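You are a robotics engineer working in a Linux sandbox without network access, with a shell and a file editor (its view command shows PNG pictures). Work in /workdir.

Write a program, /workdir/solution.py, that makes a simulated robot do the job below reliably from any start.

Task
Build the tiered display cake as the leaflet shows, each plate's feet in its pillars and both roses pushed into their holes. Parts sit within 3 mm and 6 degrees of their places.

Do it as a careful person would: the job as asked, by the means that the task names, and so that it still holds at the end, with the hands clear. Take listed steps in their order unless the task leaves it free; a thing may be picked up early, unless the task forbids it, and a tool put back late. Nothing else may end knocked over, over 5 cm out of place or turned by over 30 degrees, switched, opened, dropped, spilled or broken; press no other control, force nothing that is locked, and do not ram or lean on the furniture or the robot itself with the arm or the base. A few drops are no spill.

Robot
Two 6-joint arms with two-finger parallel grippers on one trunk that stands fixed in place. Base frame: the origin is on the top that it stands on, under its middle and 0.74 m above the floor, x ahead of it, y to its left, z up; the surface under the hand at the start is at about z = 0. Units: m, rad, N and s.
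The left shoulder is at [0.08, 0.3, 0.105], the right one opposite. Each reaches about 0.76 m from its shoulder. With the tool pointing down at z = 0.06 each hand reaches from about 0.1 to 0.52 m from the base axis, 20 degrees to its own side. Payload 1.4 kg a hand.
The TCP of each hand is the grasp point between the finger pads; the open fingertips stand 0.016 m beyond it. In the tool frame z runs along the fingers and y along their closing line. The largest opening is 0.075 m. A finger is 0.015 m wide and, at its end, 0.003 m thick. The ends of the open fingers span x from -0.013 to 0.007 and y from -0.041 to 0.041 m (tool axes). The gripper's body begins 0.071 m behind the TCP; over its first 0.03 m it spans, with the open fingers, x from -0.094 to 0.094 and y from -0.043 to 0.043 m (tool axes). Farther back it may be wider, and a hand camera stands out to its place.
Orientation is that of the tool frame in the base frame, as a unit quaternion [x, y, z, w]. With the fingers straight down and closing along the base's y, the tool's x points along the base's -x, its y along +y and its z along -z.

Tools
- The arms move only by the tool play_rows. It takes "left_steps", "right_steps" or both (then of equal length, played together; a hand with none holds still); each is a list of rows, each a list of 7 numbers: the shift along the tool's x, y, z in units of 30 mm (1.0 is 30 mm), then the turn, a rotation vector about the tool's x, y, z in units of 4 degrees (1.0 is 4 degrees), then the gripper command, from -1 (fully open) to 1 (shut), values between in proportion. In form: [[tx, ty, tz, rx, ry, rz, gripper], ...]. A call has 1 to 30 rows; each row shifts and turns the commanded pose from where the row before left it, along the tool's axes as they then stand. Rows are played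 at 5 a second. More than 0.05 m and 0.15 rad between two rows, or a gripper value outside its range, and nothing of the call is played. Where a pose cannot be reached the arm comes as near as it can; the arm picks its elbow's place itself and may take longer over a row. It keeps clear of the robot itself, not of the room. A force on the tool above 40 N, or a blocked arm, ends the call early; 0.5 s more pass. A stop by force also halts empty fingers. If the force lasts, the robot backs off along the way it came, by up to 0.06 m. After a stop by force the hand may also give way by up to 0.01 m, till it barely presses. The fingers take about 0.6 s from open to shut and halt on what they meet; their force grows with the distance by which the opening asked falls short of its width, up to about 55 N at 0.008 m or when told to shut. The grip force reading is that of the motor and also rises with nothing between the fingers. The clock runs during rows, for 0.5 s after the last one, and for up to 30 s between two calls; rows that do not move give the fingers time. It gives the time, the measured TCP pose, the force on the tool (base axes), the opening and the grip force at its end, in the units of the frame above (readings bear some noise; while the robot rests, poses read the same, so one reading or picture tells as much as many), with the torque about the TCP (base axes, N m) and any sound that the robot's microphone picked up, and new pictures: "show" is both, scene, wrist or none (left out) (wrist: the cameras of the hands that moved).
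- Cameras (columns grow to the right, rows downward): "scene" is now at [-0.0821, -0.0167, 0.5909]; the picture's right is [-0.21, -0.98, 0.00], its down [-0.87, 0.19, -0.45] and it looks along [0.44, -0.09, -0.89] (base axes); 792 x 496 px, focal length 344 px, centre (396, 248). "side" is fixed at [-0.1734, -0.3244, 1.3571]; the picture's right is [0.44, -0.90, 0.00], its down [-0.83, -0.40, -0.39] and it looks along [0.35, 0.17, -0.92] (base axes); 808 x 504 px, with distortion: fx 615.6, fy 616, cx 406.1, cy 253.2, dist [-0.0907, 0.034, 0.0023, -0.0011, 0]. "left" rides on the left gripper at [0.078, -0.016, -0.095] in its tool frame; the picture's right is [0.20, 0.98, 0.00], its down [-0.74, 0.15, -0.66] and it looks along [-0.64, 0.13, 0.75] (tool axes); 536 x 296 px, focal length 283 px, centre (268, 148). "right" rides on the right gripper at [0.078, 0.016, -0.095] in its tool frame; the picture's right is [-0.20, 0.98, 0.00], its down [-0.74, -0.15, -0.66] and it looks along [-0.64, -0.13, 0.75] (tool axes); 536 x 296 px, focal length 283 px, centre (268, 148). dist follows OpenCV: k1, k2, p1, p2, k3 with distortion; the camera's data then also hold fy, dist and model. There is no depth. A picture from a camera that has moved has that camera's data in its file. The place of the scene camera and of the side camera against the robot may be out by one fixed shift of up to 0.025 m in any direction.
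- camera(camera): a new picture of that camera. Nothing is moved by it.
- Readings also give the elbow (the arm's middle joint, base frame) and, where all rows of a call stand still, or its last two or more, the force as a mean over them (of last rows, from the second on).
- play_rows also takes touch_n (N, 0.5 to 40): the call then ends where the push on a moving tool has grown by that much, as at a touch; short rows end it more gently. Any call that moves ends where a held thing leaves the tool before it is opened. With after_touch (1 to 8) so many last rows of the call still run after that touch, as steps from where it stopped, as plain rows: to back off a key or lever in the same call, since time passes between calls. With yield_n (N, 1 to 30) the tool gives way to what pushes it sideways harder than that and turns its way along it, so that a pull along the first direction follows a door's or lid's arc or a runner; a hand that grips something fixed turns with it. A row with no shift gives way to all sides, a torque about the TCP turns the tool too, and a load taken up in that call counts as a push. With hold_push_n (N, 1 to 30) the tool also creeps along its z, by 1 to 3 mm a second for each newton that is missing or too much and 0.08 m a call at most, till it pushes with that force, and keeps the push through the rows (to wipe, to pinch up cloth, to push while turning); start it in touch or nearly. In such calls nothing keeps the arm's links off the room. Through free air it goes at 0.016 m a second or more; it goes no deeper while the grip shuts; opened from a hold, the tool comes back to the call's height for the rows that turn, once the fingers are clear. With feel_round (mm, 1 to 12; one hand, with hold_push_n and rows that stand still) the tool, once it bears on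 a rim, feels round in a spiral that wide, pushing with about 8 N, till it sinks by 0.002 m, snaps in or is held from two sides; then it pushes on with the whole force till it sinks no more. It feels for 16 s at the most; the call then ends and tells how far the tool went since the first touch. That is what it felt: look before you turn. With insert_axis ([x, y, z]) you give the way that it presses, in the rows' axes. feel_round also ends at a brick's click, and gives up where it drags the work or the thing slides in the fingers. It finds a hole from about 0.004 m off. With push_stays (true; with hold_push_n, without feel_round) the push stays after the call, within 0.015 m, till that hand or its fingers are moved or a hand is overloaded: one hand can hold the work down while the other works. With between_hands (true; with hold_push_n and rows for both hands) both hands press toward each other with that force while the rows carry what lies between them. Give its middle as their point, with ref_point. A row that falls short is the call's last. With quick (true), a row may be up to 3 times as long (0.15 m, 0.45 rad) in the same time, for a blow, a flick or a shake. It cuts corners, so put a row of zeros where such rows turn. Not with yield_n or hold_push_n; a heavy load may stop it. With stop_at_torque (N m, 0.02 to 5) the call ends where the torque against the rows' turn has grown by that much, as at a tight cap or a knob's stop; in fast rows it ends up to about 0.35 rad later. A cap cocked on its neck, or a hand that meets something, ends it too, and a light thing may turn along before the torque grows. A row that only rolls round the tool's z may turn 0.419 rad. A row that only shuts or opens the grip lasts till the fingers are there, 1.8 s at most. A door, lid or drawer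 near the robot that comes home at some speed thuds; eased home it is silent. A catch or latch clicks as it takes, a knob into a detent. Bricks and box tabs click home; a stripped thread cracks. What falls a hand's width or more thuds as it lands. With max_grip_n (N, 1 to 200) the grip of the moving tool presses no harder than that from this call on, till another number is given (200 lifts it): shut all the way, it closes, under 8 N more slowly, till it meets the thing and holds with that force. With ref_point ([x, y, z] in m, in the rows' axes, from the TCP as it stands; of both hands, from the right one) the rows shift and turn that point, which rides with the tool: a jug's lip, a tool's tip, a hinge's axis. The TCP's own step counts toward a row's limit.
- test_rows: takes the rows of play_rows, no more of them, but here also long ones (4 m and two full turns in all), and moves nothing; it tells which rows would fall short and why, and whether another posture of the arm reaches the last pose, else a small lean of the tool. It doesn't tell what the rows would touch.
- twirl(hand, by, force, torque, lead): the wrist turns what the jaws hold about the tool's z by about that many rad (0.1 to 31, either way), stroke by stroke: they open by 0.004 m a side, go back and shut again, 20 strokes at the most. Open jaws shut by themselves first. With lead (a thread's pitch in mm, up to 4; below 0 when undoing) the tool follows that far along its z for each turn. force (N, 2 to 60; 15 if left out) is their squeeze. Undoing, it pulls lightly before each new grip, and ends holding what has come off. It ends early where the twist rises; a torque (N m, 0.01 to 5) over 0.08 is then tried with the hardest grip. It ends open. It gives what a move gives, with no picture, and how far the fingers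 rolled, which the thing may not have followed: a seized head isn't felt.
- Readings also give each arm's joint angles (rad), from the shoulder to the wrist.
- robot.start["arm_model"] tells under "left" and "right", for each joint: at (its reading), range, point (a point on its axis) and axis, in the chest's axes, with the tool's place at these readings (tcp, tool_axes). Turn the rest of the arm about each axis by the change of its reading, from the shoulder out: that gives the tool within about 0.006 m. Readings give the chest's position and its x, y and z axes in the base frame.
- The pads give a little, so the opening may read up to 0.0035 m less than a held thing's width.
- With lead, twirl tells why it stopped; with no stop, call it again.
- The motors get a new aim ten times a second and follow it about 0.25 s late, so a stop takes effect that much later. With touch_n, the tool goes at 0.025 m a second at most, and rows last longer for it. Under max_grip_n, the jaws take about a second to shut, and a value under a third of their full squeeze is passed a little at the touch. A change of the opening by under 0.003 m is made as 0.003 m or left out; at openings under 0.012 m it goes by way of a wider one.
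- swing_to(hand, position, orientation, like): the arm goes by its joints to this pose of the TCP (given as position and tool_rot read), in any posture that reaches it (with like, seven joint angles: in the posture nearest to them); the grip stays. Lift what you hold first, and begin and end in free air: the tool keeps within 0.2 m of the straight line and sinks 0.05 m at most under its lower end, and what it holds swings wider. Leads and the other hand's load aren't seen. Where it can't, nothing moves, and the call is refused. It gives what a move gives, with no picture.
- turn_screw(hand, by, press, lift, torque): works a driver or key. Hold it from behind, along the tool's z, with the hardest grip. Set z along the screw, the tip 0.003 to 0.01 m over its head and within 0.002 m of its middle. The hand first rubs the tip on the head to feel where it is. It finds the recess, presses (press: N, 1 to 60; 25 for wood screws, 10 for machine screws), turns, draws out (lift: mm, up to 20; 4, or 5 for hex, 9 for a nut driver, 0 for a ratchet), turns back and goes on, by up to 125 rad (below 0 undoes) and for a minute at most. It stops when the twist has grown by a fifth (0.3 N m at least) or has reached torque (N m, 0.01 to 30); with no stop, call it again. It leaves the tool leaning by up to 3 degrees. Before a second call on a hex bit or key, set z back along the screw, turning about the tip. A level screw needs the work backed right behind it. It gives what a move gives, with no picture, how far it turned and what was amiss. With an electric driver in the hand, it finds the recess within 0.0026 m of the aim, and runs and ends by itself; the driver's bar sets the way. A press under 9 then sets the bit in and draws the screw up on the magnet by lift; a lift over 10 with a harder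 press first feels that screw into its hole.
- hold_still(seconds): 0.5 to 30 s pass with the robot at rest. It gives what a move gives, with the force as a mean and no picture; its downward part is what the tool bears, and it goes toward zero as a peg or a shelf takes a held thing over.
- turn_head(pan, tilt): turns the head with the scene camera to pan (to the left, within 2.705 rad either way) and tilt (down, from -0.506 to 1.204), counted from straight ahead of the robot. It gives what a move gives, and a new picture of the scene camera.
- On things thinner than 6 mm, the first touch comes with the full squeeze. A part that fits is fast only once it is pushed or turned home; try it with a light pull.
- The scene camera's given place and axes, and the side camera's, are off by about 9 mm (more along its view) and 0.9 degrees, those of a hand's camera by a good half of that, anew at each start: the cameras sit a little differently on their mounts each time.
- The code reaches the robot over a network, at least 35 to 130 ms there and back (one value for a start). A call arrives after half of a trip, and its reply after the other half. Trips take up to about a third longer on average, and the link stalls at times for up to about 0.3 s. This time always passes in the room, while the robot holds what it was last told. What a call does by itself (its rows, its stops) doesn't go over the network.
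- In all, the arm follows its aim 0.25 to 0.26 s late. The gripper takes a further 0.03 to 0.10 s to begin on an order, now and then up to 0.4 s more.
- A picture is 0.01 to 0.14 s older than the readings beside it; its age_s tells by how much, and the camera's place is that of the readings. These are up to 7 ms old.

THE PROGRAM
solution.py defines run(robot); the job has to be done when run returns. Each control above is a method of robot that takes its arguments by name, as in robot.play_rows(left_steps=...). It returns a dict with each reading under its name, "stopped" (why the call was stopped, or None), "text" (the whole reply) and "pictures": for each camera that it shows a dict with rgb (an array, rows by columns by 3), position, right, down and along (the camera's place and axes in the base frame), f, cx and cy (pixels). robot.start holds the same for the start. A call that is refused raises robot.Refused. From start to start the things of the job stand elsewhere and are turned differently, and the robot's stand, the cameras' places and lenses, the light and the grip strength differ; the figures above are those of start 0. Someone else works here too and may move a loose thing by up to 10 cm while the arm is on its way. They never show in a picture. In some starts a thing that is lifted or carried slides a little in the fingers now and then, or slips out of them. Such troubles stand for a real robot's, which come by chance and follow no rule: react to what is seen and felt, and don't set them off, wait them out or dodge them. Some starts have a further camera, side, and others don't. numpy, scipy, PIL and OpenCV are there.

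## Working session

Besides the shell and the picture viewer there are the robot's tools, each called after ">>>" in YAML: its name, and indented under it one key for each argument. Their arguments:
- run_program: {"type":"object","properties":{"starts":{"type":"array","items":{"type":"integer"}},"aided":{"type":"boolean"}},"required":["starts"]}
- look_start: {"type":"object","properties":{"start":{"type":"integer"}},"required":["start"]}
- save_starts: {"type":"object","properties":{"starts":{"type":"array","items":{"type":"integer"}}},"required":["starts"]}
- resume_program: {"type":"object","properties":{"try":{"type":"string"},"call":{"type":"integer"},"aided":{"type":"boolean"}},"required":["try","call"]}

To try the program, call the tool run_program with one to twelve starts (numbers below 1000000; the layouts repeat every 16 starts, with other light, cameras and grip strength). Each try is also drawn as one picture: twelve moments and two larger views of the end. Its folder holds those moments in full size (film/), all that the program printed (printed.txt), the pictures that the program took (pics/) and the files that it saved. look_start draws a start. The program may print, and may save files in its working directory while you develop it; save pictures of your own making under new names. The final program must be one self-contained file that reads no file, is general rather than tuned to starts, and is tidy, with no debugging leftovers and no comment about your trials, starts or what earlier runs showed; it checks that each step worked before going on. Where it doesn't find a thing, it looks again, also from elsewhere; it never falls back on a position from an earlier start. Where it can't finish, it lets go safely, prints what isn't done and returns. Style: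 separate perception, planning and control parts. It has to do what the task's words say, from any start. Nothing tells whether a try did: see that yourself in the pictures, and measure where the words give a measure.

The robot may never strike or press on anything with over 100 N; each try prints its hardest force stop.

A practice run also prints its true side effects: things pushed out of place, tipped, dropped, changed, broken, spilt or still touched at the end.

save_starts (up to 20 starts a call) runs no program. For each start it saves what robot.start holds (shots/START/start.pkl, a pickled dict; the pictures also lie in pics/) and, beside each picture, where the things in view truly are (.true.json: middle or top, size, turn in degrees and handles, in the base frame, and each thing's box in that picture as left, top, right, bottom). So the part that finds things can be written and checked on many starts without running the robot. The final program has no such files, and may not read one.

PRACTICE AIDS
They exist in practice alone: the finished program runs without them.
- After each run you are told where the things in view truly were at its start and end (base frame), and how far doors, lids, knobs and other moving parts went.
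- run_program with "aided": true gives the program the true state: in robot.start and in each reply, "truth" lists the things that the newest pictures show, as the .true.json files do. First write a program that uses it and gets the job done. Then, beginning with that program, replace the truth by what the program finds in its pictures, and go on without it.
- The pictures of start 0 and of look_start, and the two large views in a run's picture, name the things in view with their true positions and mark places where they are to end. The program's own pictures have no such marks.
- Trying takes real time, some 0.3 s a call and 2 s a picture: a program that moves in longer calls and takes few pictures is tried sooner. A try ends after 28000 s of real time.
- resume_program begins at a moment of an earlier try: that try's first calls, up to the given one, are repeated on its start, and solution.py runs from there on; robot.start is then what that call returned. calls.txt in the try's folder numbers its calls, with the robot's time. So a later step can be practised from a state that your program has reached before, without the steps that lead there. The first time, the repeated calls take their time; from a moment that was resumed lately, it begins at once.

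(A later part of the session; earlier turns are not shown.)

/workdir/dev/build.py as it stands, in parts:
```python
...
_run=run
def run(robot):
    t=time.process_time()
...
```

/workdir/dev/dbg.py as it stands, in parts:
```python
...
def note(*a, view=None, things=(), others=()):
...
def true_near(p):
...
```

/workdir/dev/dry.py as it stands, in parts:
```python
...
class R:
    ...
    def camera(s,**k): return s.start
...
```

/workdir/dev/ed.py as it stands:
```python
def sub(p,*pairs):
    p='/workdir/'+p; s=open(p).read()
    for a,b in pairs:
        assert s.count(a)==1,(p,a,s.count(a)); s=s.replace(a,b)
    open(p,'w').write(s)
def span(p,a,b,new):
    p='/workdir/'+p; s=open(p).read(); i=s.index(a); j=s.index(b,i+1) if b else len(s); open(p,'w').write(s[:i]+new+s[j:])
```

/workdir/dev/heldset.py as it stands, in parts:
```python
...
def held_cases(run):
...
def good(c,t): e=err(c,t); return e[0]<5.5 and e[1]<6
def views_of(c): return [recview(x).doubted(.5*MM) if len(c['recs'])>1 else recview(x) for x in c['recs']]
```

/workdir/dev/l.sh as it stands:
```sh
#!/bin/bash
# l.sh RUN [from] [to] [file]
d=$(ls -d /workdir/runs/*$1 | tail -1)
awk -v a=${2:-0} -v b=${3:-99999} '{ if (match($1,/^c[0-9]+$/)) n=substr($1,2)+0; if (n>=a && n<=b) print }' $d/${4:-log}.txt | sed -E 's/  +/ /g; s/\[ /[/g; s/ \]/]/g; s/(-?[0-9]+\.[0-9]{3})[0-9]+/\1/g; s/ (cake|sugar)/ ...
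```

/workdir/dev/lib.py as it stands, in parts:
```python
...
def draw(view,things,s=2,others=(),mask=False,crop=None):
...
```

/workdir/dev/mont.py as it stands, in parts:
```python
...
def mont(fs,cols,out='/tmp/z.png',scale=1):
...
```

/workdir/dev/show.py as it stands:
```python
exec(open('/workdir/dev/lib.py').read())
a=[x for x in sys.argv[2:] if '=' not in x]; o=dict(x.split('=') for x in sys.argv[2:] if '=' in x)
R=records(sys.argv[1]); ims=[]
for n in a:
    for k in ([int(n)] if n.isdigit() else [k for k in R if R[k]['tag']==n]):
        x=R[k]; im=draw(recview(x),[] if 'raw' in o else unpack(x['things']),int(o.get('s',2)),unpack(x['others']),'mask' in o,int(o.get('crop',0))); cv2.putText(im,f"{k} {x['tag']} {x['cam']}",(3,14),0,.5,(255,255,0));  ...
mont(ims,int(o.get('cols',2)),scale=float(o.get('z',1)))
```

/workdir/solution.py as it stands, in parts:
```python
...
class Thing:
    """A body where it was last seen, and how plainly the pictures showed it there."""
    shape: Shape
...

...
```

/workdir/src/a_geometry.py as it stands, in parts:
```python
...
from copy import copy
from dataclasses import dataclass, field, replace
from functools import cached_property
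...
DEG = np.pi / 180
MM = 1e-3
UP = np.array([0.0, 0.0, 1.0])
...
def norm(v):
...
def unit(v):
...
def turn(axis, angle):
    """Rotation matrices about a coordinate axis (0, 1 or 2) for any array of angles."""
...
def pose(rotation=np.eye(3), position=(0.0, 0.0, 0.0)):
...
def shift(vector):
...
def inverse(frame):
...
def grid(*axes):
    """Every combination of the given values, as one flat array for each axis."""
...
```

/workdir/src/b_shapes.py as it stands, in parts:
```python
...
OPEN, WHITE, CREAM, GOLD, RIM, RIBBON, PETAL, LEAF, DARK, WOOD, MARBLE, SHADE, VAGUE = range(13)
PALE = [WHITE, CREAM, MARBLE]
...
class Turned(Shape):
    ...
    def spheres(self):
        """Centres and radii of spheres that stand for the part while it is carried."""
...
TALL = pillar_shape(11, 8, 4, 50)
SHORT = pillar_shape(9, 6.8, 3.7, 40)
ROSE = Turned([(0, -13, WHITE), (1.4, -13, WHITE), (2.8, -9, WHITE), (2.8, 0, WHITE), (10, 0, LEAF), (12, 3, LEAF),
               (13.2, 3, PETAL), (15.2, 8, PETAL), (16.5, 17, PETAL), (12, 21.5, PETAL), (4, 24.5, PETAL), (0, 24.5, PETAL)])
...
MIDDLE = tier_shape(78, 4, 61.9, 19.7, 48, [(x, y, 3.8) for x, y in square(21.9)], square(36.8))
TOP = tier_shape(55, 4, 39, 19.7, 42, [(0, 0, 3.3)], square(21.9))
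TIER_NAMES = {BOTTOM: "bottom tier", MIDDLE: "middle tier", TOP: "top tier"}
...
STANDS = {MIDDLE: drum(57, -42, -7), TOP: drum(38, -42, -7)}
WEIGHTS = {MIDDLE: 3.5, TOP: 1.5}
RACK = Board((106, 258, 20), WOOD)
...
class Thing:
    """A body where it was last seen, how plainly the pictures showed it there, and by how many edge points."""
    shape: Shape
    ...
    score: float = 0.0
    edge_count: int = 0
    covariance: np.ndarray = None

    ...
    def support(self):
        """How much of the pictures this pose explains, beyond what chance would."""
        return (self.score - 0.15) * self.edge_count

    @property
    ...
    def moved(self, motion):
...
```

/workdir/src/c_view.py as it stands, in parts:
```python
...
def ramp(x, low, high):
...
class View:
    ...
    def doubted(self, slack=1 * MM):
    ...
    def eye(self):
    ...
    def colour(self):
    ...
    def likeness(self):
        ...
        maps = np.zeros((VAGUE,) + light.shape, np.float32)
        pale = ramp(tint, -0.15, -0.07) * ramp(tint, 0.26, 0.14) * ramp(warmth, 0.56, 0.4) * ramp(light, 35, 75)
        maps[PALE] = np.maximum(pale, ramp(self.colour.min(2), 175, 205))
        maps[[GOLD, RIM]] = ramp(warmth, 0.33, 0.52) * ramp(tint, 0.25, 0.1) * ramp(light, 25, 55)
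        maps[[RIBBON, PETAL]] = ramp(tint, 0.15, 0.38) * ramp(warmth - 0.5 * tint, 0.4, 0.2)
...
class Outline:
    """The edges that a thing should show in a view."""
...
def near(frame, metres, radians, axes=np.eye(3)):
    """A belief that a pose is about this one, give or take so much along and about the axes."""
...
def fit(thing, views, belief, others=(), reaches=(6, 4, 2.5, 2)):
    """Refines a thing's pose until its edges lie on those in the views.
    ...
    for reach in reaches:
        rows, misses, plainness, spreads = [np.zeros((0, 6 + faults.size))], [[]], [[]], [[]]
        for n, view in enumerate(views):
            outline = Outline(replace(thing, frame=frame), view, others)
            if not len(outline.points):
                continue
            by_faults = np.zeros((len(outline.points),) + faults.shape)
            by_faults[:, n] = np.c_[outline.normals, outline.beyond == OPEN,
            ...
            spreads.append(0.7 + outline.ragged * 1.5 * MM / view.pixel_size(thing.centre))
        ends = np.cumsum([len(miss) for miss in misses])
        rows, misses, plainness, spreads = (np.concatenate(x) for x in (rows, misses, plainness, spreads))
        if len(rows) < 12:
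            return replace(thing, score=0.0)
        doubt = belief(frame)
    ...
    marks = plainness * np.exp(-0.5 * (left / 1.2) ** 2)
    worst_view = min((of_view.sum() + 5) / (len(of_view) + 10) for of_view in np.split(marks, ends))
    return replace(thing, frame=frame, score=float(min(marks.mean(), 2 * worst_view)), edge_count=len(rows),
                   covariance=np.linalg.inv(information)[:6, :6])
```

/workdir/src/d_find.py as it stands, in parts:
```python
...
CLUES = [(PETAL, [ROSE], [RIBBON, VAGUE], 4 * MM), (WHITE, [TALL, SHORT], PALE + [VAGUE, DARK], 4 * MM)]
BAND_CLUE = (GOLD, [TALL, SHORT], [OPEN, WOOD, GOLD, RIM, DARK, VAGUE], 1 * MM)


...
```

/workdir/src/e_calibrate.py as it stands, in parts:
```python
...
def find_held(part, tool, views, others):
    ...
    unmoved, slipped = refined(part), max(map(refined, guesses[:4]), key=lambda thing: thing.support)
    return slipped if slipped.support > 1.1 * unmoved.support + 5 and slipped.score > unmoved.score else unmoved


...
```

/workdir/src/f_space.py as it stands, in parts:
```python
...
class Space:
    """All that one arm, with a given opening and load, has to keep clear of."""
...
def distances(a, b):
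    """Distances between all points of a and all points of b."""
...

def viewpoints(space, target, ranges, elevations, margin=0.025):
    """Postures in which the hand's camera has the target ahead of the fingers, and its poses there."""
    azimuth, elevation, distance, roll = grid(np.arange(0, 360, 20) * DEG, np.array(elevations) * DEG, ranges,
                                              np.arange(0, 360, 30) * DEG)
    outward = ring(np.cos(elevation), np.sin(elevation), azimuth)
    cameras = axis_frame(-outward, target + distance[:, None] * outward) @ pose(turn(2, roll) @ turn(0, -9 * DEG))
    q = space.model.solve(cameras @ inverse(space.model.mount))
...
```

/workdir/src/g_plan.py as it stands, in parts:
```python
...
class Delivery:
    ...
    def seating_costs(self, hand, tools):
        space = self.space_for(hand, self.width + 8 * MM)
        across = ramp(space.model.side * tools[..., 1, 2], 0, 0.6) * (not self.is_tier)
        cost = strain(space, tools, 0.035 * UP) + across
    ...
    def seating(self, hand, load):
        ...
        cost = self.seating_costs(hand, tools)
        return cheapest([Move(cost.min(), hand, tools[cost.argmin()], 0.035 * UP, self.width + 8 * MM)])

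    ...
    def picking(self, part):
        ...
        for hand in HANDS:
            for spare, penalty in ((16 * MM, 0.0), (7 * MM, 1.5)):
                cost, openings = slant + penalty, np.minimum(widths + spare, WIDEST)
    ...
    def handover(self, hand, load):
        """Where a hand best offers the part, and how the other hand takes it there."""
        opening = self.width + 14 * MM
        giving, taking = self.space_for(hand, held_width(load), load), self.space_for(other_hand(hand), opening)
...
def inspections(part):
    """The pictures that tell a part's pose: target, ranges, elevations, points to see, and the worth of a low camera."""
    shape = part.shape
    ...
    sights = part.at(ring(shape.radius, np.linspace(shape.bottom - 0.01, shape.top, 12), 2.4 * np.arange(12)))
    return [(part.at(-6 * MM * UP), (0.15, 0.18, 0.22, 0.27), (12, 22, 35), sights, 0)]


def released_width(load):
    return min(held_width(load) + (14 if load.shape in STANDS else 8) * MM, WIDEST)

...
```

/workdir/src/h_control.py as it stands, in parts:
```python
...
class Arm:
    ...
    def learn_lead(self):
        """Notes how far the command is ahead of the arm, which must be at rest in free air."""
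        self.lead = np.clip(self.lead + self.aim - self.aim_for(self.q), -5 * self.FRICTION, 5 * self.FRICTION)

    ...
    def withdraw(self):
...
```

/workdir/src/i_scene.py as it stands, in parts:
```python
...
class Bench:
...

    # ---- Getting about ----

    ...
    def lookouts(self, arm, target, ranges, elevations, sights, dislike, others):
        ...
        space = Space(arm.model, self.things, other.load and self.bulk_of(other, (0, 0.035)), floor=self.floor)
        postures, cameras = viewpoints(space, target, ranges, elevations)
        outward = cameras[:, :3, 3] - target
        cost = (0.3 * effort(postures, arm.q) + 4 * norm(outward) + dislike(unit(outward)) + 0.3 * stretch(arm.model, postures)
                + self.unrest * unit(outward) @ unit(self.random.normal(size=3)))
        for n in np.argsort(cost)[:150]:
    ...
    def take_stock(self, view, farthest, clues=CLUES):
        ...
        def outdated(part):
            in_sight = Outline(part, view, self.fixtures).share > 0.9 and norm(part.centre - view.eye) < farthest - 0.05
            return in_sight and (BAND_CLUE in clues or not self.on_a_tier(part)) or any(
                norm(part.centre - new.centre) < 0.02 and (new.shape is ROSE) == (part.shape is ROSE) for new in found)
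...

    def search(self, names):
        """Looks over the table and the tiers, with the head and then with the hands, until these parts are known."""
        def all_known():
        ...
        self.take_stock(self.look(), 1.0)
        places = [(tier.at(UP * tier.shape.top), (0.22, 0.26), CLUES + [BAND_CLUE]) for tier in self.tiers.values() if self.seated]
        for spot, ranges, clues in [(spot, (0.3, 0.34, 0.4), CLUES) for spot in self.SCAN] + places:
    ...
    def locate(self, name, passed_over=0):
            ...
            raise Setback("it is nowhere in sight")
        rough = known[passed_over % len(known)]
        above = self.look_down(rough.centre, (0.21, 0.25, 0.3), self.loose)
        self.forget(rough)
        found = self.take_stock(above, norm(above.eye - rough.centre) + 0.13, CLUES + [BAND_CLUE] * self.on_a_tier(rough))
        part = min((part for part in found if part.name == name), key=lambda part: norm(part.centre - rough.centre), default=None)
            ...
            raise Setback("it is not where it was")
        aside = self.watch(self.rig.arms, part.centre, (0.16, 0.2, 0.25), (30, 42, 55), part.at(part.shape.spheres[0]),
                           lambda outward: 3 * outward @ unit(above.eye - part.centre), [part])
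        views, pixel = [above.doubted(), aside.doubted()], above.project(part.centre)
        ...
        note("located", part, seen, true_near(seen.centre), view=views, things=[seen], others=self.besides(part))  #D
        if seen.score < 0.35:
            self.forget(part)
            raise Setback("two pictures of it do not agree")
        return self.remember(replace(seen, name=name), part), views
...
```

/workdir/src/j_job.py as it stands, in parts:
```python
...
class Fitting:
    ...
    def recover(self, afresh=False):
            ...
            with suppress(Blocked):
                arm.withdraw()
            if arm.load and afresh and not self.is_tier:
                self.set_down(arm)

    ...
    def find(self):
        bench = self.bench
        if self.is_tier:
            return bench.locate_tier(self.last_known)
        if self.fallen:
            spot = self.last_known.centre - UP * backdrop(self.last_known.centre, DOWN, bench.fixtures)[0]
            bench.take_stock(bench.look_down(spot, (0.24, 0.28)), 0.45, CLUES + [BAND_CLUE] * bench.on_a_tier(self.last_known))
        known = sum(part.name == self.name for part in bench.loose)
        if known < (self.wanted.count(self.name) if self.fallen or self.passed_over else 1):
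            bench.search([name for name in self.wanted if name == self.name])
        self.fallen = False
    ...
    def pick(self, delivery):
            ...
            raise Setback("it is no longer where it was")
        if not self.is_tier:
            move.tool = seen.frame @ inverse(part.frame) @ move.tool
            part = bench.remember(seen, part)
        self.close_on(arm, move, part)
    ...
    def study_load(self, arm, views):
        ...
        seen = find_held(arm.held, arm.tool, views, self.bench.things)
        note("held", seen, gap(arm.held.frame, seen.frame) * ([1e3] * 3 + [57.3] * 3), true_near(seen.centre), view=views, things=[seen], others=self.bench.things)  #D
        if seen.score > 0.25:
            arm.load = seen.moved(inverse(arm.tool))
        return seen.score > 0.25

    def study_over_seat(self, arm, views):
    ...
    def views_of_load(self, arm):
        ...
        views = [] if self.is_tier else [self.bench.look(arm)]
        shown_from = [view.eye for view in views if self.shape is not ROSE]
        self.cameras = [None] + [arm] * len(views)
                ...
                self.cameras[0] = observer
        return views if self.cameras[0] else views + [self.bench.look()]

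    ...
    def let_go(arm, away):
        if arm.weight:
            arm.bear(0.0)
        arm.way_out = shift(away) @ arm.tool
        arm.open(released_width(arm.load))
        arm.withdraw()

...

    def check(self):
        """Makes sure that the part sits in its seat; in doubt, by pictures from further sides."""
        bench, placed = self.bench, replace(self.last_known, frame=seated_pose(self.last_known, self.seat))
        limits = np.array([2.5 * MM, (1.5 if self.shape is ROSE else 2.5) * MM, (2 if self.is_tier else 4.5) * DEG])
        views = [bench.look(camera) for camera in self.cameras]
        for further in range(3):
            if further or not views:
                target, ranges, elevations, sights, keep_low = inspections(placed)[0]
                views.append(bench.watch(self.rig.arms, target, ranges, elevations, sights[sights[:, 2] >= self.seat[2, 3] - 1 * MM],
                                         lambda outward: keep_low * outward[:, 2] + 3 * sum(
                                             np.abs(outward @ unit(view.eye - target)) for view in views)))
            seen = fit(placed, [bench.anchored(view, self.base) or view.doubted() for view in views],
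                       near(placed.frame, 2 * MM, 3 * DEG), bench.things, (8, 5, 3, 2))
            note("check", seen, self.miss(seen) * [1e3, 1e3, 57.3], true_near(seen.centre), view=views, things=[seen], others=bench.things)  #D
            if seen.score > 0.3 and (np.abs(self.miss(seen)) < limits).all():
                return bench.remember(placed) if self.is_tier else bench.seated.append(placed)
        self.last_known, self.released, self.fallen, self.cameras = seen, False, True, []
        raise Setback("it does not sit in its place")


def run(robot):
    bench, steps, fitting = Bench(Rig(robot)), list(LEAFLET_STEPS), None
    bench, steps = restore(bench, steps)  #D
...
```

```bash
cd /workdir && cat >> /tmp/t5.py <<'E'
    q,c=viewpoints(Space(R.model,b.things,None,floor=b.floor),target,(0.2, 0.26, 0.33, 0.4), (8, 20, 35, 50, 65))
    d=distances(sp.spheres(q),other[0])-other[1]-sp.radii[:,None]
    g=np.tile(Space(L.model,[],None,L.width,L.load).group,2)
    print([(int(a.min()*1e3),int(sp.group[np.unravel_index(a.argmin(),a.shape)[0]]),int(g[np.unravel_index(a.argmin(),a.shape)[1]])) for a in d], np.isnan(d).any())
E
python3 /tmp/t5.py | grep -v ^024
```

```text
[(-15, 5, 6), (0, 4, 4), (-1, 5, 6), (-4, 5, 6), (0, 5, 6), (22, 5, 4), (-8, 5, 6), (-4, 5, 6), (-10, 5, 6), (-8, 5, 6), (-3, 5, 6), (0, 5, 6), (0, 5, 6), (5, 5, 6), (-3, 5, 6), (-29, 5, 4), (-14, 5, 4), (-5, 5, 6), (-17, 5, 4), (-4, 5, 6), (-3, 5, 6), (-4, 5, 6), (-1, 5, 6), (-3, 5, 6), (1, 5, 6), (0, 5, 6), (0, 5, 6), (2, 5, 6), (-27, 5, 4), (-2, 5, 6), (-17, 5, 4), (-1, 5, 6), (-22, 5, 4), (-28, 5, 4), (-14, 5, 6), (-7, 5, 6), (-6, 5, 6), (-19, 5, 4), (-20, 5, 4), (-4, 5, 6), (-24, 5, 4), (-2, 5, 6), (-14, 4, 4), (-4, 5, 6), (-9, 4, 4), (0, 5, 6), (-4, 5, 6), (-16, 5, 4), (-6, 5, 6), (-6, 5, 4),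 (-4, 5, 6), (1, 5, 6), (-8, 5, 6), (-8, 5, 6), (-16, 5, 6), (-5, 5, 6), (9, 5, 6), (-14, 5, 6)] False
[(-28, 4, 4), (-70, 4, 3), (-43, 4, 2), (-30, 4, 4), (-27, 4, 2), (-52, 4, 2), (-20, 5, 4), (-35, 4, 2), (-30, 4, 4), (-77, 4, 2), (-45, 4, 4), (-46, 4, 4), (-51, 4, 3), (-58, 4, 3), (-21, 4, 3), (-25, 4, 2), (-27, 4, 4), (-81, 4, 2), (-59, 4, 3), (-38, 5, 3), (-58, 4, 3), (-22, 4, 3), (-12, 4, 3), (-12, 4, 3), (-11, 5, 4), (-19, 5, 4), (-16, 5, 3), (-38, 4, 4), (-54, 5, 3), (-34, 5, 3), (-67, 3, 2), (-74, 4, 2), (-41, 4, 4), (-68, 4, 2), (8, 4, 3), (-2, 5, 4), (-11, 5, 3), (12, 5, 4), (-9, 5, 4), (-73, 3, 2), (-10, 5, 4), (-27, 5, 4), (-51, 4, 4), (-29, 4, 4), (-42, 4, 4), (20, 5, 4), (-63, 4, 2), (12, 5, 5), (3, 5, 4), (-24, 5, 3), (14, 5, 5)] False
[(47, 5, 4), (50, 5, 5), (27, 5, 4), (39, 5, 5), (25, 5, 5), (13, 5, 5), (55, 5, 4), (57, 5, 5), (34, 5, 4), (87, 5, 4), (4, 5, 4), (29, 5, 5), (17, 5, 5), (24, 5, 5), (48, 5, 6), (20, 5, 5), (48, 5, 6), (57, 5, 6), (57, 5, 5), (46, 4, 4), (39, 5, 4), (42, 5, 5), (42, 5, 5), (3, 5, 4), (31, 5, 5), (32, 5, 5), (26, 5, 5), (32, 5, 6), (40, 5, 5), (25, 5, 5), (30, 5, 5), (48, 5, 4), (42, 5, 6), (48, 5, 6), (36, 5, 5), (34, 5, 6), (35, 5, 4), (41, 5, 4), (43, 5, 5), (26, 5, 5), (26, 5, 6), (33, 5, 6), (38, 5, 6), (36, 5, 5), (30, 5, 5), (39, 5, 5), (28, 5, 5), (31, 5, 5), (18, 5, 5), (39, 5, 5), (31, 5, 4), (26, 5, 6), (11, 5, 4), (19, 5, 5), (37, 5, 5), (9, 5, 5), (45, 5, 5), (38, 5, 5), (24, 5, 5), (21, 5, 4), (18, 5, 5)] False
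```

```bash
cd /workdir && cat > /tmp/t4.py <<'E'
exec(open('/workdir/dev/heldset.py').read())
L=[];ims=[]
for run in sys.argv[1:]:
    for c in held_cases(run):
        if not good(c,c['seen']) or len(c['recs'])<2: continue
        for x,v in zip(c['recs'],views_of(c)):
            s=fit(c['seen'],[v.doubted(1*MM)],near(c['seen'].frame,.3*MM,.3*DEG),c['others'],(4,2))
            if s.score<.4:
                print(run,x['n'],s.name,'own' if x['cam']==c['hand'] else 'side','%.2f'%s.score,s.edge_count,'up %.2f'%v.frame[2,2],'glare %.2f'%(v.rgb.min(2)>215).mean())
                if s.shape not in STANDS:
                    im=draw(v,[s],2,c['others'],False,150); cv2.putText(im,f"{run[-1]}:{x['n']}",(3,14),0,.5,(255,255,0)); ims.append(im)
mont(ims[:20],5,scale=.8)
E
python3 /tmp/t4.py 024_start1 024_start3 024_start5 024_start7
```

```text
024_start1 124 short pillar own 0.25 137 up 0.46 glare 0.00
024_start1 127 short pillar own 0.10 64 up 0.48 glare 0.01
024_start1 155 short pillar own 0.38 153 up 0.74 glare 0.00
024_start1 158 short pillar own 0.15 68 up 0.74 glare 0.00
024_start1 204  side 0.39 288 up 0.21 glare 0.01
024_start3 102  side 0.33 123 up -0.14 glare 0.00
024_start3 134 short pillar own 0.31 42 up 0.76 glare 0.00
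024_start3 156 short pillar own 0.21 162 up 0.03 glare 0.00
024_start3 170  side 0.35 320 up 0.15 glare 0.01
024_start3 172  own 0.28 143 up -0.14 glare 0.00
024_start5 43 pink rose own 0.24 191 up 0.36 glare 0.00
024_start5 45 pink rose side 0.35 49 up 0.13 glare 0.01
024_start5 65 tall pillar side 0.31 78 up -0.13 glare 0.04
024_start5 110  side 0.06 94 up -0.14 glare 0.00
024_start5 134 short pillar side 0.25 88 up -0.13 glare 0.12
024_start5 135 short pillar side 0.30 89 up -0.13 glare 0.09
024_start5 136 short pillar own 0.00 0 up 0.63 glare 0.00
024_start5 137 short pillar side 0.29 93 up -0.13 glare 0.12
024_start5 138 short pillar own 0.00 0 up 0.63 glare 0.00
024_start5 154 short pillar own 0.33 152 up 0.14 glare 0.02
024_start5 201 short pillar own 0.34 114 up 0.15 glare 0.00
024_start5 252  side 0.35 288 up 0.17 glare 0.13
024_start5 254  side 0.35 312 up 0.17 glare 0.08
024_start7 89 tall pillar own 0.25 163 up -0.36 glare 0.00
024_start7 91 tall pillar own 0.20 162 up 0.42 glare 0.07
024_start7 94 tall pillar own 0.25 171 up 0.42 glare 0.13
```

View /tmp/z.png

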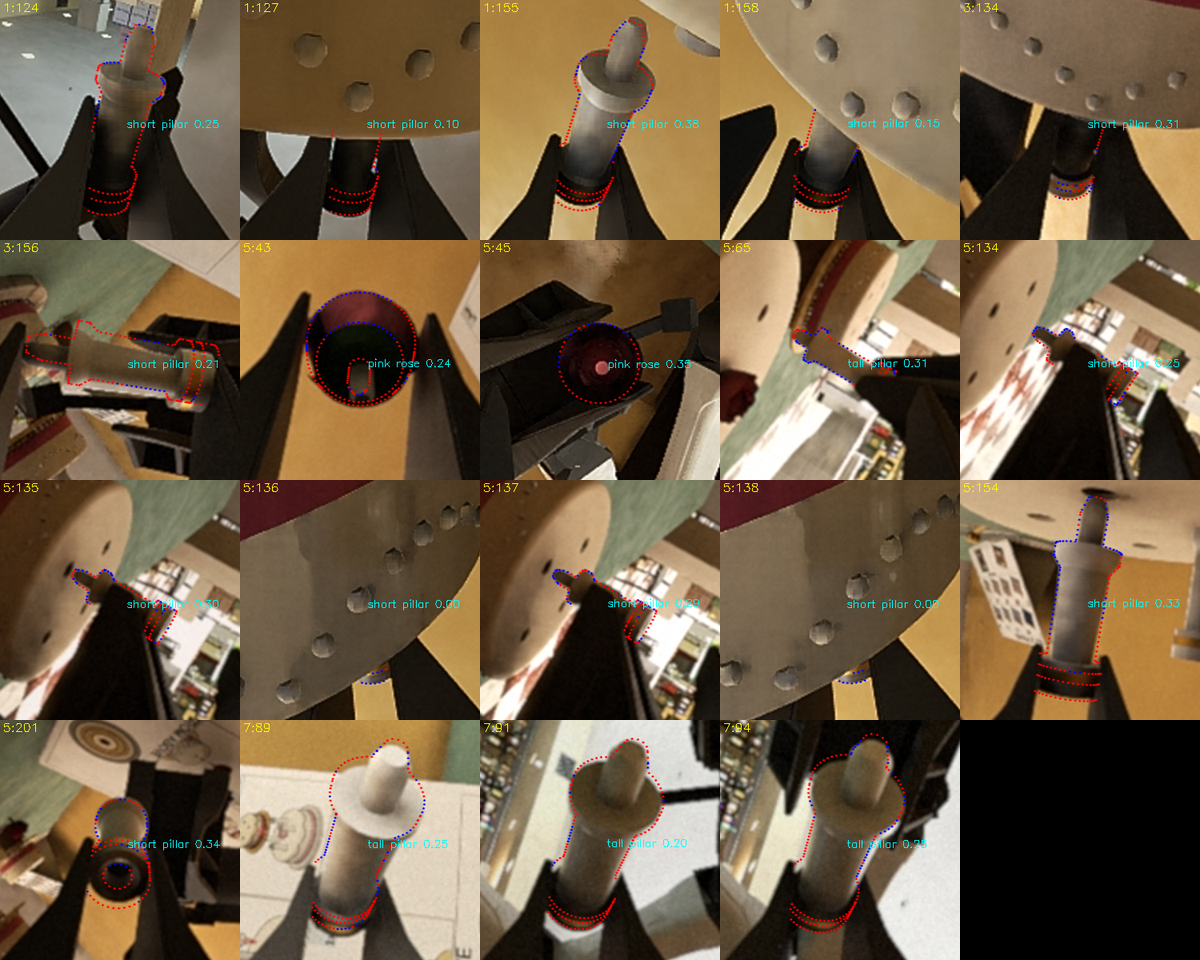

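```bash
cd /workdir && for r in 1 3 5; do echo == $r; W=150 dev/l.sh 024_start$r 0 9999 trace | grep -B1 -A2 " bear " | cut -d' ' -f1-13 | head -36; done; python3 dev/show.py 024_start3 168 170 s=1 cols=2
```

```text
== 1
c305 right grip [310.1 -469.6 44.6] lead [-.2 -2.9 1. -.7 -.4 -.3]
c306 right bear [309.9 -468.9 44.6] lead [-1.1 -.9 5.1 .2 -.5 .5]
c307 right glide [310.2 -469.9 67.5] lead [-1.8 -.1 6.5 -.1 -.4 .5]
c311 right travel [406.3 136.1 144.9] lead [-.4 -.2 16.5 1.1 -.6 .2]
--
c349 left grip [398.3 270.5 160.1] lead [-.6 -1. 5.7 .3 -.9 .3]
c350 left bear [397.6 270.4 162.2] lead [1.4 .1 14.1 -.3 -2. .5]
c351 right bear [447.7 196.3 161.8] lead [.2 -.7 -3.1 -.5 -.2 -.4]
c352 right open [448. 196.6 158.8] lead [-.1 -1. -.1 -.3 -.2 -.4]
c353 right glide [484.2 198.1 149.6] lead [1.9 -4.3 10.7 1.1 -1.2 .1]
--
c378 left press [388.5 -158.6 114.7] lead [-1.9 -3.8 . -.2 -.7 -.2]
c379 left bear [388.5 -158.6 115.2] lead [-2.1 -3.8 -1. -.1 -1.1 .1]
c380 left open [388.4 -158.6 115.9] lead [-2.1 -3.9 -1.7 -.1 -1. .1]
c381 left glide [412.5 -165.5 104.8] lead [2.5 1.1 7.7 -.9 -1.3 .1]
--
c773 right grip [488.3 -443.9 46.5] lead [-1.9 -3.3 6. -.5 -.8 -.1]
c774 right bear [487.2 -443. 49.3] lead [-1.7 -3.5 8. -.3 -.9 -.]
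c775 right glide [489.7 -445.1 67.1] lead [-2.3 -2.5 13.4 -.9 -1.3 -.1]
c776 right settle [489.5 -445. 69.9] lead [-3.6 -.8 11.3 -.6 -1.3 .1]
--
c793 right press [344.2 -188.5 203.9] lead [-2.9 -1.4 1. .1 .1 -.4]
c794 right bear [344.7 -187.8 204.1] lead [-2.9 -1.2 1.8 .1 -.4 -.5]
c795 right open [344.3 -187.6 201.8] lead [-2.6 -1.3 4.1 . -.6 -.2]
c796 right glide [360.9 -208.6 200.8] lead [-2.7 -2.4 8.2 .1 -1.7 -.3]
== 3
c306 right grip [290.7 -522.8 44.9] lead [-.2 -1.3 .8 -.6 -. .1]
c307 right bear [291. -521.6 44.7] lead [-1.1 -.4 4.9 .1 -.6 .9]
c308 right glide [290.2 -518.9 70.] lead [-1.6 -1.9 5.1 -.2 -.8 .5]
c309 right settle [290.4 -523.5 70.9] lead [-1.3 -2.1 3.1 .2 -.5 .7]
--
c374 left grip [428.4 223.8 133.3] lead [.3 2.5 2.5 .3 -.8 .1]
c375 left bear [428.5 224. 133.8] lead [.3 3.1 8.6 -.5 -.4 -.1]
c376 right bear [427.5 137.4 134.8] lead [1.1 -3.1 -3.4 -.9 . -.2]
c377 right open [427.5 137.3 134.4] lead [1.1 -3.1 -3. -.8 -.2 -.2]
c378 right glide [455. 114.8 123.9] lead [1.6 -1.5 8.3 .4 -.9 .2]
--
c401 left press [338.7 -135.3 113.7] lead [-1.6 .6 -11.7 3.1 .6 -.2]
c402 left bear [338.5 -135.5 113.3] lead [-2. .9 -11.6 3.4 .4 -.3]
c403 left open [337.8 -134.5 107.2] lead [-1.3 -.1 -5.5 1.6 .3 -.3]
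c404 left glide [347.6 -113.2 103.6] lead [2.6 4.5 -.2 .4 .4 .8]
--
c671 right grip [482.7 -495.1 44.2] lead [-1.2 -3.4 6.4 -.5 -.9 .1]
c672 right bear [482.7 -495. 46.3] lead [-2. -2.8 9.7 -.4 -1. .6]
c673 right glide [481.6 -494.8 70.2] lead [-2.2 -2.7 9.6 -.8 -1.3 .3]
c674 left travel [280.7 388. 270.3] lead [-.2 2.2 4. .7 -.7 .1]
--
c716 left grip [420.1 203. 129.9] lead [.9 -.6 5.1 .1 -1. -.2]
c717 left bear [419.9 203. 130.4] lead [1.3 -.6 9.1 . -1.9 -.5]
c718 right bear [432.7 145.4 131.7] lead [.6 -.8 8.9 .8 -1.2 -.2]
c719 right open [432.9 145.5 130.7] lead [.4 -1. 9.9 1.1 -1.2 -.2]
c720 right glide [468.3 132.7 133.5] lead [1.5 -1.9 9.3 .8 -.7 .]
--
c737 left press [359. -179.8 202.6] lead [.4 2.2 3.1 -.2 -.2 -.2]
c738 left bear [359.3 -179.8 202.8] lead [.2 2.8 4.6 -.4 -.4 .]
c739 left open [359. -179.8 202.7] lead [.5 2.8 4.7 -.4 -.5 .3]
c740 left glide [384.9 -170. 198.4] lead [1.1 1.5 6.2 -.6 -.7 .]
== 5
c348 right grip [291.4 -575.5 45.7] lead [1.2 -.3 4. -.8 -. .3]
c349 right bear [291.7 -575.4 49.2] lead [1.1 .7 7.6 -.3 -.4 .6]
c350 right glide [292.1 -576.1 72.] lead [-. 1.5 7.6 -.5 -.2 .9]
c351 right settle [291.6 -574.5 68.5] lead [-.4 .2 8.3 -.5 -.4 .6]
--
c377 left grip [383.8 230.3 142.1] lead [-.8 -.7 5.2 .5 -1. -.1]
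c378 left bear [383.9 230.2 144.4] lead [.4 -.1 9.2 -.3 -.7 -.2]
c379 right bear [409.7 143.6 148.5] lead [-2.1 1.4 2.4 -.4 -.5 .3]
c380 right open [409.2 143.4 148.2] lead [-1.7 1.5 2.7 -.4 -.5 .2]
c381 right glide [439.3 132.3 143.3] lead [2.1 1. 8.7 .9 -.9 .3]
--
c398 left press [334.1 -184.4 112.9] lead [.1 2.1 -17.9 3.9 .6 .2]
c399 left bear [334.1 -184.5 112.9] lead [-. 2. -16.6 3.8 .4 .1]
c400 left open [333.5 -185. 108.6] lead [.5 2.5 -12.3 2.4 .7 .4]
c401 left glide [337.2 -162.1 102.6] lead [4.9 7.3 -8.1 1.8 .7 1.4]
--
c429 left grip [387.5 -259.5 121.4] lead [.7 1.9 8.6 -.8 -.7 .1]
c430 left bear [387.8 -259.2 127.7] lead [1.4 1.7 26.9 -2.6 -1.6 .5]
c431 left glide [387.6 -259.2 152.7] lead [.8 2.5 26.1 -2.2 -1.3 .5]
c432 left settle [387.1 -258.7 148.5] lead [1.1 2.1 22.3 -1.9 -.8 .4]
--
c449 left press [383.7 -266.8 113.6] lead [.2 1.5 -7.2 .7 . .2]
c450 left bear [383.8 -266.8 113.8] lead [.1 1.8 -7.3 .6 -.5 .3]
c451 left open [383.7 -266.8 113.3] lead [.1 1.8 -6.8 .7 -.1 .3]
c452 left glide [408.1 -272.5 98.3] lead [4.5 2.7 4.8 -.5 -.7 .7]
--
c932 right grip [486.4 -548.4 44.5] lead [2.2 3.6 6.9 -.9 -.5 .3]
c933 right bear [486.9 -547.7 43.9] lead [1.4 3.2 13. -.8 -1. .9]
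c934 right glide [486.9 -547.7 64.6] lead [-.7 3.7 15.3 -1. -1.2 .8]
c935 right settle [486.7 -547.4 70.] lead [-1.3 2.8 14.5 -.9 -1.1 .9]
--
c972 right press [338.5 -295.5 202.8] lead [-2.2 2.4 2.5 -.4 . .2]
c973 right bear [338.7 -295.6 202.8] lead [-2.6 2. 2.8 -.4 -.2 .3]
c974 right open [337.5 -295.4 200.2] lead [-1.4 1.9 5.3 -.8 -.8 .4]
c975 right glide [352. -319.4 200.3] lead [-.1 1.6 7.8 -.6 -1. .2]
```

View /tmp/z.png

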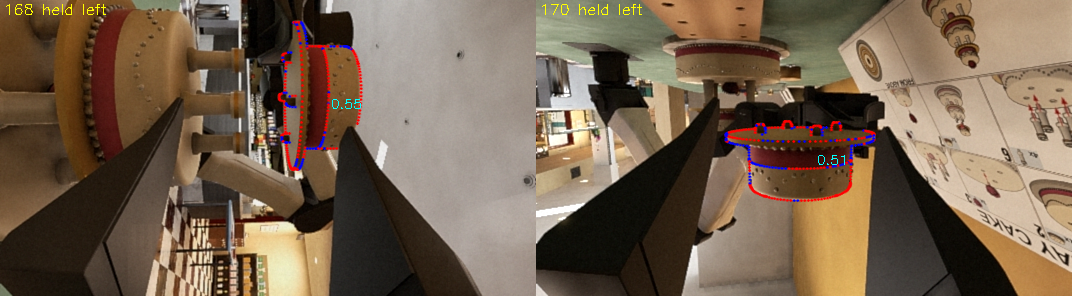

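```bash
cd /workdir && python3 - <<'E'
exec(open('dev/ed.py').read())
sub('src/a_geometry.py',('dataclass, field, replace','dataclass, replace'))
sub('src/b_shapes.py',('''    """A body where it was last seen, how plainly the pictures showed it there, and by how many edge points."""''','''    """A body where it was last seen, and how plainly the pictures showed it there."""'''),
('''    edge_count: int = 0
''','''    marks: tuple = ()    # for each view, how plainly it showed each edge point
'''),('''        return (self.score - 0.15) * self.edge_count
''','''        return sum((marks - 0.15).sum() for marks in self.marks)

    @property
    def scores(self):
        """The score in each view; NaN where little of the thing was in sight."""
        return np.array([marks.mean() if len(marks) > 20 else np.nan for marks in self.marks])
'''),('WEIGHTS = {MIDDLE: 3.5, TOP: 1.5}','WEIGHTS = {MIDDLE: 2.8, TOP: 1.2}'))
sub('src/c_view.py',('''    worst_view = min((of_view.sum() + 5) / (len(of_view) + 10) for of_view in np.split(marks, ends))
    return replace(thing, frame=frame, score=float(min(marks.mean(), 2 * worst_view)), edge_count=len(rows),
''','''    return replace(thing, frame=frame, score=float(marks.mean()), marks=np.split(marks, np.cumsum(counts)[:-1]),
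'''),('''        ends = np.cumsum([len(miss) for miss in misses])
''',''),('''[[]], [[]], [[]]
        for n, view in enumerate(views):
            outline = Outline(replace(thing, frame=frame), view, others)
            if not len(outline.points):
''','''[[]], [[]], [[]]
        outlines = [Outline(replace(thing, frame=frame), view, others) for view in views]
        counts = [len(outline.points) for outline in outlines]
        for n, (view, outline) in enumerate(zip(views, outlines)):
            if not counts[n]:
'''),('''        if len(rows) < 12:
            return replace(thing, score=0.0)''','''        if len(rows) < 12:
            return replace(thing, score=0.0, marks=[np.zeros(0)] * len(views))'''),
('''        pale = ramp(tint, -0.15, -0.07) * ramp(tint, 0.26, 0.14) * ramp(warmth, 0.56, 0.4) * ramp(light, 35, 75)
        maps[PALE] = np.maximum(pale, ramp(self.colour.min(2), 175, 205))
''','''        untinted = ramp(tint, -0.15, -0.07) * ramp(tint, 0.26, 0.14) * ramp(light, 35, 75)
        maps[PALE] = np.maximum(untinted * ramp(warmth, 0.56, 0.4), ramp(self.colour.min(2), 175, 205))
        maps[CREAM] = np.maximum(maps[CREAM], untinted * ramp(warmth, 0.7, 0.5))
'''))
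sub('src/e_calibrate.py',('''    return slipped if slipped.support > 1.1 * unmoved.support + 5 and slipped.score > unmoved.score else unmoved
''','''    plainer = slipped.support > 1.1 * unmoved.support + 5 and slipped.score > unmoved.score
    return slipped if plainer and (slipped.scores > 0.3).sum() >= (1 if is_tier else 2) else unmoved
'''))
sub('src/f_space.py',('''    azimuth, elevation, distance, roll = grid(np.arange(0, 360, 20) * DEG, np.array(elevations) * DEG, ranges,
                                              np.arange(0, 360, 30) * DEG)
''','''    azimuth, elevation, distance, roll, aside = grid(np.arange(0, 360, 20) * DEG, np.array(elevations) * DEG, ranges,
                                                     np.arange(0, 360, 30) * DEG, np.array(asides) * DEG)
'''),('elevations, margin=0.025):','elevations, margin=0.025, asides=(0,)):'),
('''@ pose(turn(2, roll) @ turn(0, -9 * DEG))''','''@ pose(turn(2, roll) @ turn(1, aside) @ turn(0, -9 * DEG))'''))
sub('src/d_find.py',('''BAND_CLUE = (GOLD, [TALL, SHORT], [OPEN, WOOD, GOLD, RIM, DARK, VAGUE], 1 * MM)
''','''# On a cake, only its gold band shows a pillar.
CLUES_ON_CAKE = {ROSE: CLUES, **{shape: CLUES + [(GOLD, [shape], [OPEN, WOOD, GOLD, RIM, DARK, VAGUE], 1 * MM)]
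                                 for shape in (TALL, SHORT)}}
'''))
sub('src/g_plan.py',('''ramp(space.model.side * tools[..., 1, 2], 0, 0.6) * (not self.is_tier)''','''ramp(space.model.side * tools[..., 1, 2], -0.5, 0.6) * (0 if self.is_tier else 1.5)'''),
('''((16 * MM, 0.0), (7 * MM, 1.5)):''','''((22 * MM, 0.0), (14 * MM, 1.0)) if self.is_tier else ((16 * MM, 0.0), (7 * MM, 1.5)):'''),
('''opening = self.width + 14 * MM''','''opening = self.width + (22 if self.is_tier else 14) * MM'''),
('''(14 if load.shape in STANDS else 8)''','''(26 if load.shape in STANDS else 8)'''),
('''        space = self.space_for(hand, self.width + 8 * MM)
''','''        space = self.space_for(hand, released_width(Thing(self.shape, np.eye(4))))
'''),(''', 0.035 * UP, self.width + 8 * MM)])''',''', 0.035 * UP)])'''),
('''def released_width''','''def view_dislike(part, keep_low, earlier):
    """A cost for each direction from a part to a camera. Best is a view across its axis that is unlike
    the earlier ones and has the room's clutter and glare behind it."""
    def dislike(outward):
        alike = sum((outward @ unit(view.eye - part.centre)) ** 2 for view in earlier)
        end_on = (outward @ part.axis) ** 2 * (part.shape not in STANDS)
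        return keep_low * outward[:, 2] + 3 * alike + 3 * end_on + 2 * ramp(outward[:, 0], -0.4, 0.6)
    return dislike


def released_width'''))
sub('src/h_control.py',('''        """Notes how far the command is ahead of the arm, which must be at rest in free air."""
''','''        """Notes how far the command is ahead of the arm, which must be at rest in free air, and how much of that is the load's doing."""
        if self.weight:
            sag = (self.aim_for(self.q) - self.aim_for(self.q, 1.0)) / self.FRICTION
            unusual = (self.lead + self.aim - self.aim_for(self.q) - self.USUAL_LEAD) / self.FRICTION
            self.weight = float(np.clip(self.weight + sag @ unusual / (sag @ sag + 3), 0.3, 6))
'''))
sub('src/i_scene.py',('''(BAND_CLUE in clues or not self.on_a_tier(part))''','''(clues == CLUES_ON_CAKE[part.shape] or not self.on_a_tier(part))'''),
('''    def search(self, names):
        """Looks over the table and the tiers, with the head and then with the hands, until these parts are known."""''',
'''    def search(self, names, clues_on_cake=CLUES):
        """Looks over the table and the tiers, with the head and then with the hands, until these parts are known."""'''),
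('''(0.22, 0.26), CLUES + [BAND_CLUE]) for tier in self.tiers.values() if self.seated]''','''(0.22, 0.26), clues_on_cake) for tier in self.tiers.values()]'''),
('''CLUES + [BAND_CLUE] * self.on_a_tier(rough))''','''CLUES_ON_CAKE[rough.shape] if self.on_a_tier(rough) else CLUES)'''),
('''        if seen.score < 0.35:
            self.forget(part)
''','''        if seen.score < 0.35 or (seen.scores < 0.22).any():
'''),
('''lambda outward: 3 * outward @ unit(above.eye - part.centre), [part])''','''lambda outward: outward @ (3 * unit(above.eye - part.centre) + [0.7, 0, 0]), [part])'''),
('''viewpoints(space, target, ranges, elevations)
''','''viewpoints(space, target, ranges, elevations, asides=(-22, 0, 22))
'''),
('''                + self.unrest * unit(outward) @ unit(self.random.normal(size=3)))''','''                + 8 * (1 + (unit(outward) * cameras[:, :3, 2]).sum(1)) + self.unrest * unit(outward) @ unit(self.random.normal(size=3)))'''))
sub('src/j_job.py',('''0.45, CLUES + [BAND_CLUE] * bench.on_a_tier(self.last_known))''','''0.45, clues if bench.on_a_tier(self.last_known) else CLUES)'''),
('''        bench = self.bench
        if self.is_tier:
            return bench.locate_tier''','''        bench, clues = self.bench, CLUES_ON_CAKE.get(self.shape)
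        if self.is_tier:
            return bench.locate_tier'''),
('''if name == self.name])''','''if name == self.name], clues)'''),
('''            arm.withdraw()
            self.study_load(arm, [bench.look(arm)])
''','''            arm.withdraw()
'''),
('''        if seen.score > 0.25:
            arm.load = seen.moved(inverse(arm.tool))
        return seen.score > 0.25
''','''        from_outside = [norm(view.eye - (arm.tool @ arm.model.mount)[:3, 3]) > 0.02 for view in views]
        shown = seen.score > 0.25 and not (seen.scores[from_outside] < 0.25).all()
        if shown:
            arm.load = seen.moved(inverse(arm.tool))
        return shown
'''),('''note("held", seen, gap''','''note("held", seen, gap'''),
('''true_near(seen.centre), view=views, things=[seen], others=self.bench.things)''','''true_near(seen.centre), seen.scores.round(2), view=views, things=[seen], others=self.bench.things)'''),
('''        if not self.is_tier:
            self.study_load(taker, [self.bench.look(taker)])
''',''),
('''        if arm.weight:
            arm.bear(0.0)
        arm.way_out = shift(away) @ arm.tool
        arm.open(released_width(arm.load))
''','''        was_loaded, spot = arm.weight, arm.tool
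        if was_loaded:
            arm.bear(0.0)
        arm.way_out = shift(away) @ spot
        arm.open(released_width(arm.load))
        if was_loaded:
            arm.settle(spot, 3 * MM)
'''))
span('src/j_job.py','        shown_from = [view.eye','        return views if self.cameras[0]','''        self.cameras, wanted = [None] + [arm] * len(views), inspections(held)
        telling = [view for view in views if self.shape is not ROSE and view.frame[2, 2] < -0.3]
        for target, ranges, elevations, sights, keep_low in wanted[len(telling):]:
            with suppress(Blocked):
                views.append(self.bench.watch([observer], target, ranges, elevations, sights, view_dislike(held, keep_low, telling)))
                telling.append(views[-1])
                self.cameras[0] = observer
''')
sub('src/g_plan.py',('''(12, 22, 35), sights, 0)]''','''(12, 22, 35), sights, 0)] * 2'''),('"""The pictures that tell','"""Two pictures that tell'))
span('src/j_job.py','    def check(self):','def run(robot)','''    def check(self):
        """Makes sure that the part sits in its seat; in doubt, by pictures from further sides."""
        bench = self.bench
        placed = replace(self.last_known, frame=seated_pose(self.last_known, self.seat))
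        self.last_known = bench.remember(placed, self.last_known)
        limits = np.array([2.5 * MM, (1.5 if self.shape is ROSE else 2.5) * MM, (2 if self.is_tier else 4.5) * DEG])
        views, self.cameras = [bench.look(camera) for camera in self.cameras], []
        for further in range(3):
            if further or not views:
                target, ranges, elevations, sights, keep_low = inspections(placed)[0]
                views.append(bench.watch(self.rig.arms, target, ranges, elevations, sights[sights[:, 2] >= self.seat[2, 3] - 1 * MM],
                                         view_dislike(placed, keep_low, views), [placed]))
            seen = fit(placed, [bench.anchored(view, self.base) or view.doubted() for view in views],
                       near(placed.frame, 2 * MM, 3 * DEG), bench.besides(placed), (8, 5, 3, 2))
            note("check", seen, self.miss(seen) * [1e3, 1e3, 57.3], true_near(seen.centre), seen.scores.round(2), view=views, things=[seen], others=bench.besides(placed))  #D
            if seen.score > 0.33 and (np.abs(self.miss(seen)) < limits).all():
                return bench.build_in(placed)
        self.last_known, self.released, self.fallen = bench.remember(seen, placed), False, True
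        raise Setback("it does not sit in its place")


''')
sub('src/i_scene.py',('''    # ---- Getting about''','''    def build_in(self, part):
        if part.shape not in TIER_NAMES:
            self.forget(part)
            self.seated.append(part)

    # ---- Getting about'''))
E
python3 dev/build.py; grep -n BAND_CLUE src/*; python3 dev/show.py 024_start5 35 36 39 40 s=3 crop=110 cols=4
```

```text
2256 lines
```

View /tmp/z.png

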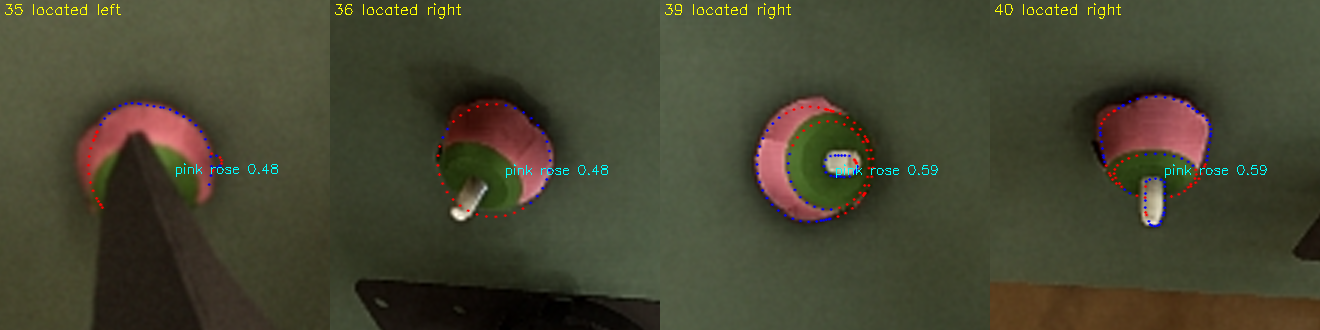

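```bash
cd /workdir && python3 - <<'E'
exec(open('dev/ed.py').read())
span('src/i_scene.py','        rough = known[passed_over','        aside = self.watch','''        part = known[passed_over % len(known)]
        for _ in range(3):
            above, spot = self.look_down(part.centre, (0.21, 0.25, 0.3), self.loose), part.centre
            self.forget(part)
            found = self.take_stock(above, norm(above.eye - spot) + 0.13, CLUES_ON_CAKE[part.shape] if self.on_a_tier(part) else CLUES)
            part = min((part for part in found if part.name == name), key=lambda part: norm(part.centre - spot), default=None)
            if not part:
                raise Setback("it is not where it was")
            if norm(part.centre - spot) < 0.02:
                break
''')
E
python3 dev/build.py && python3 dev/names.py | grep undefined
```

```text
2259 lines
undefined restore STATE
```

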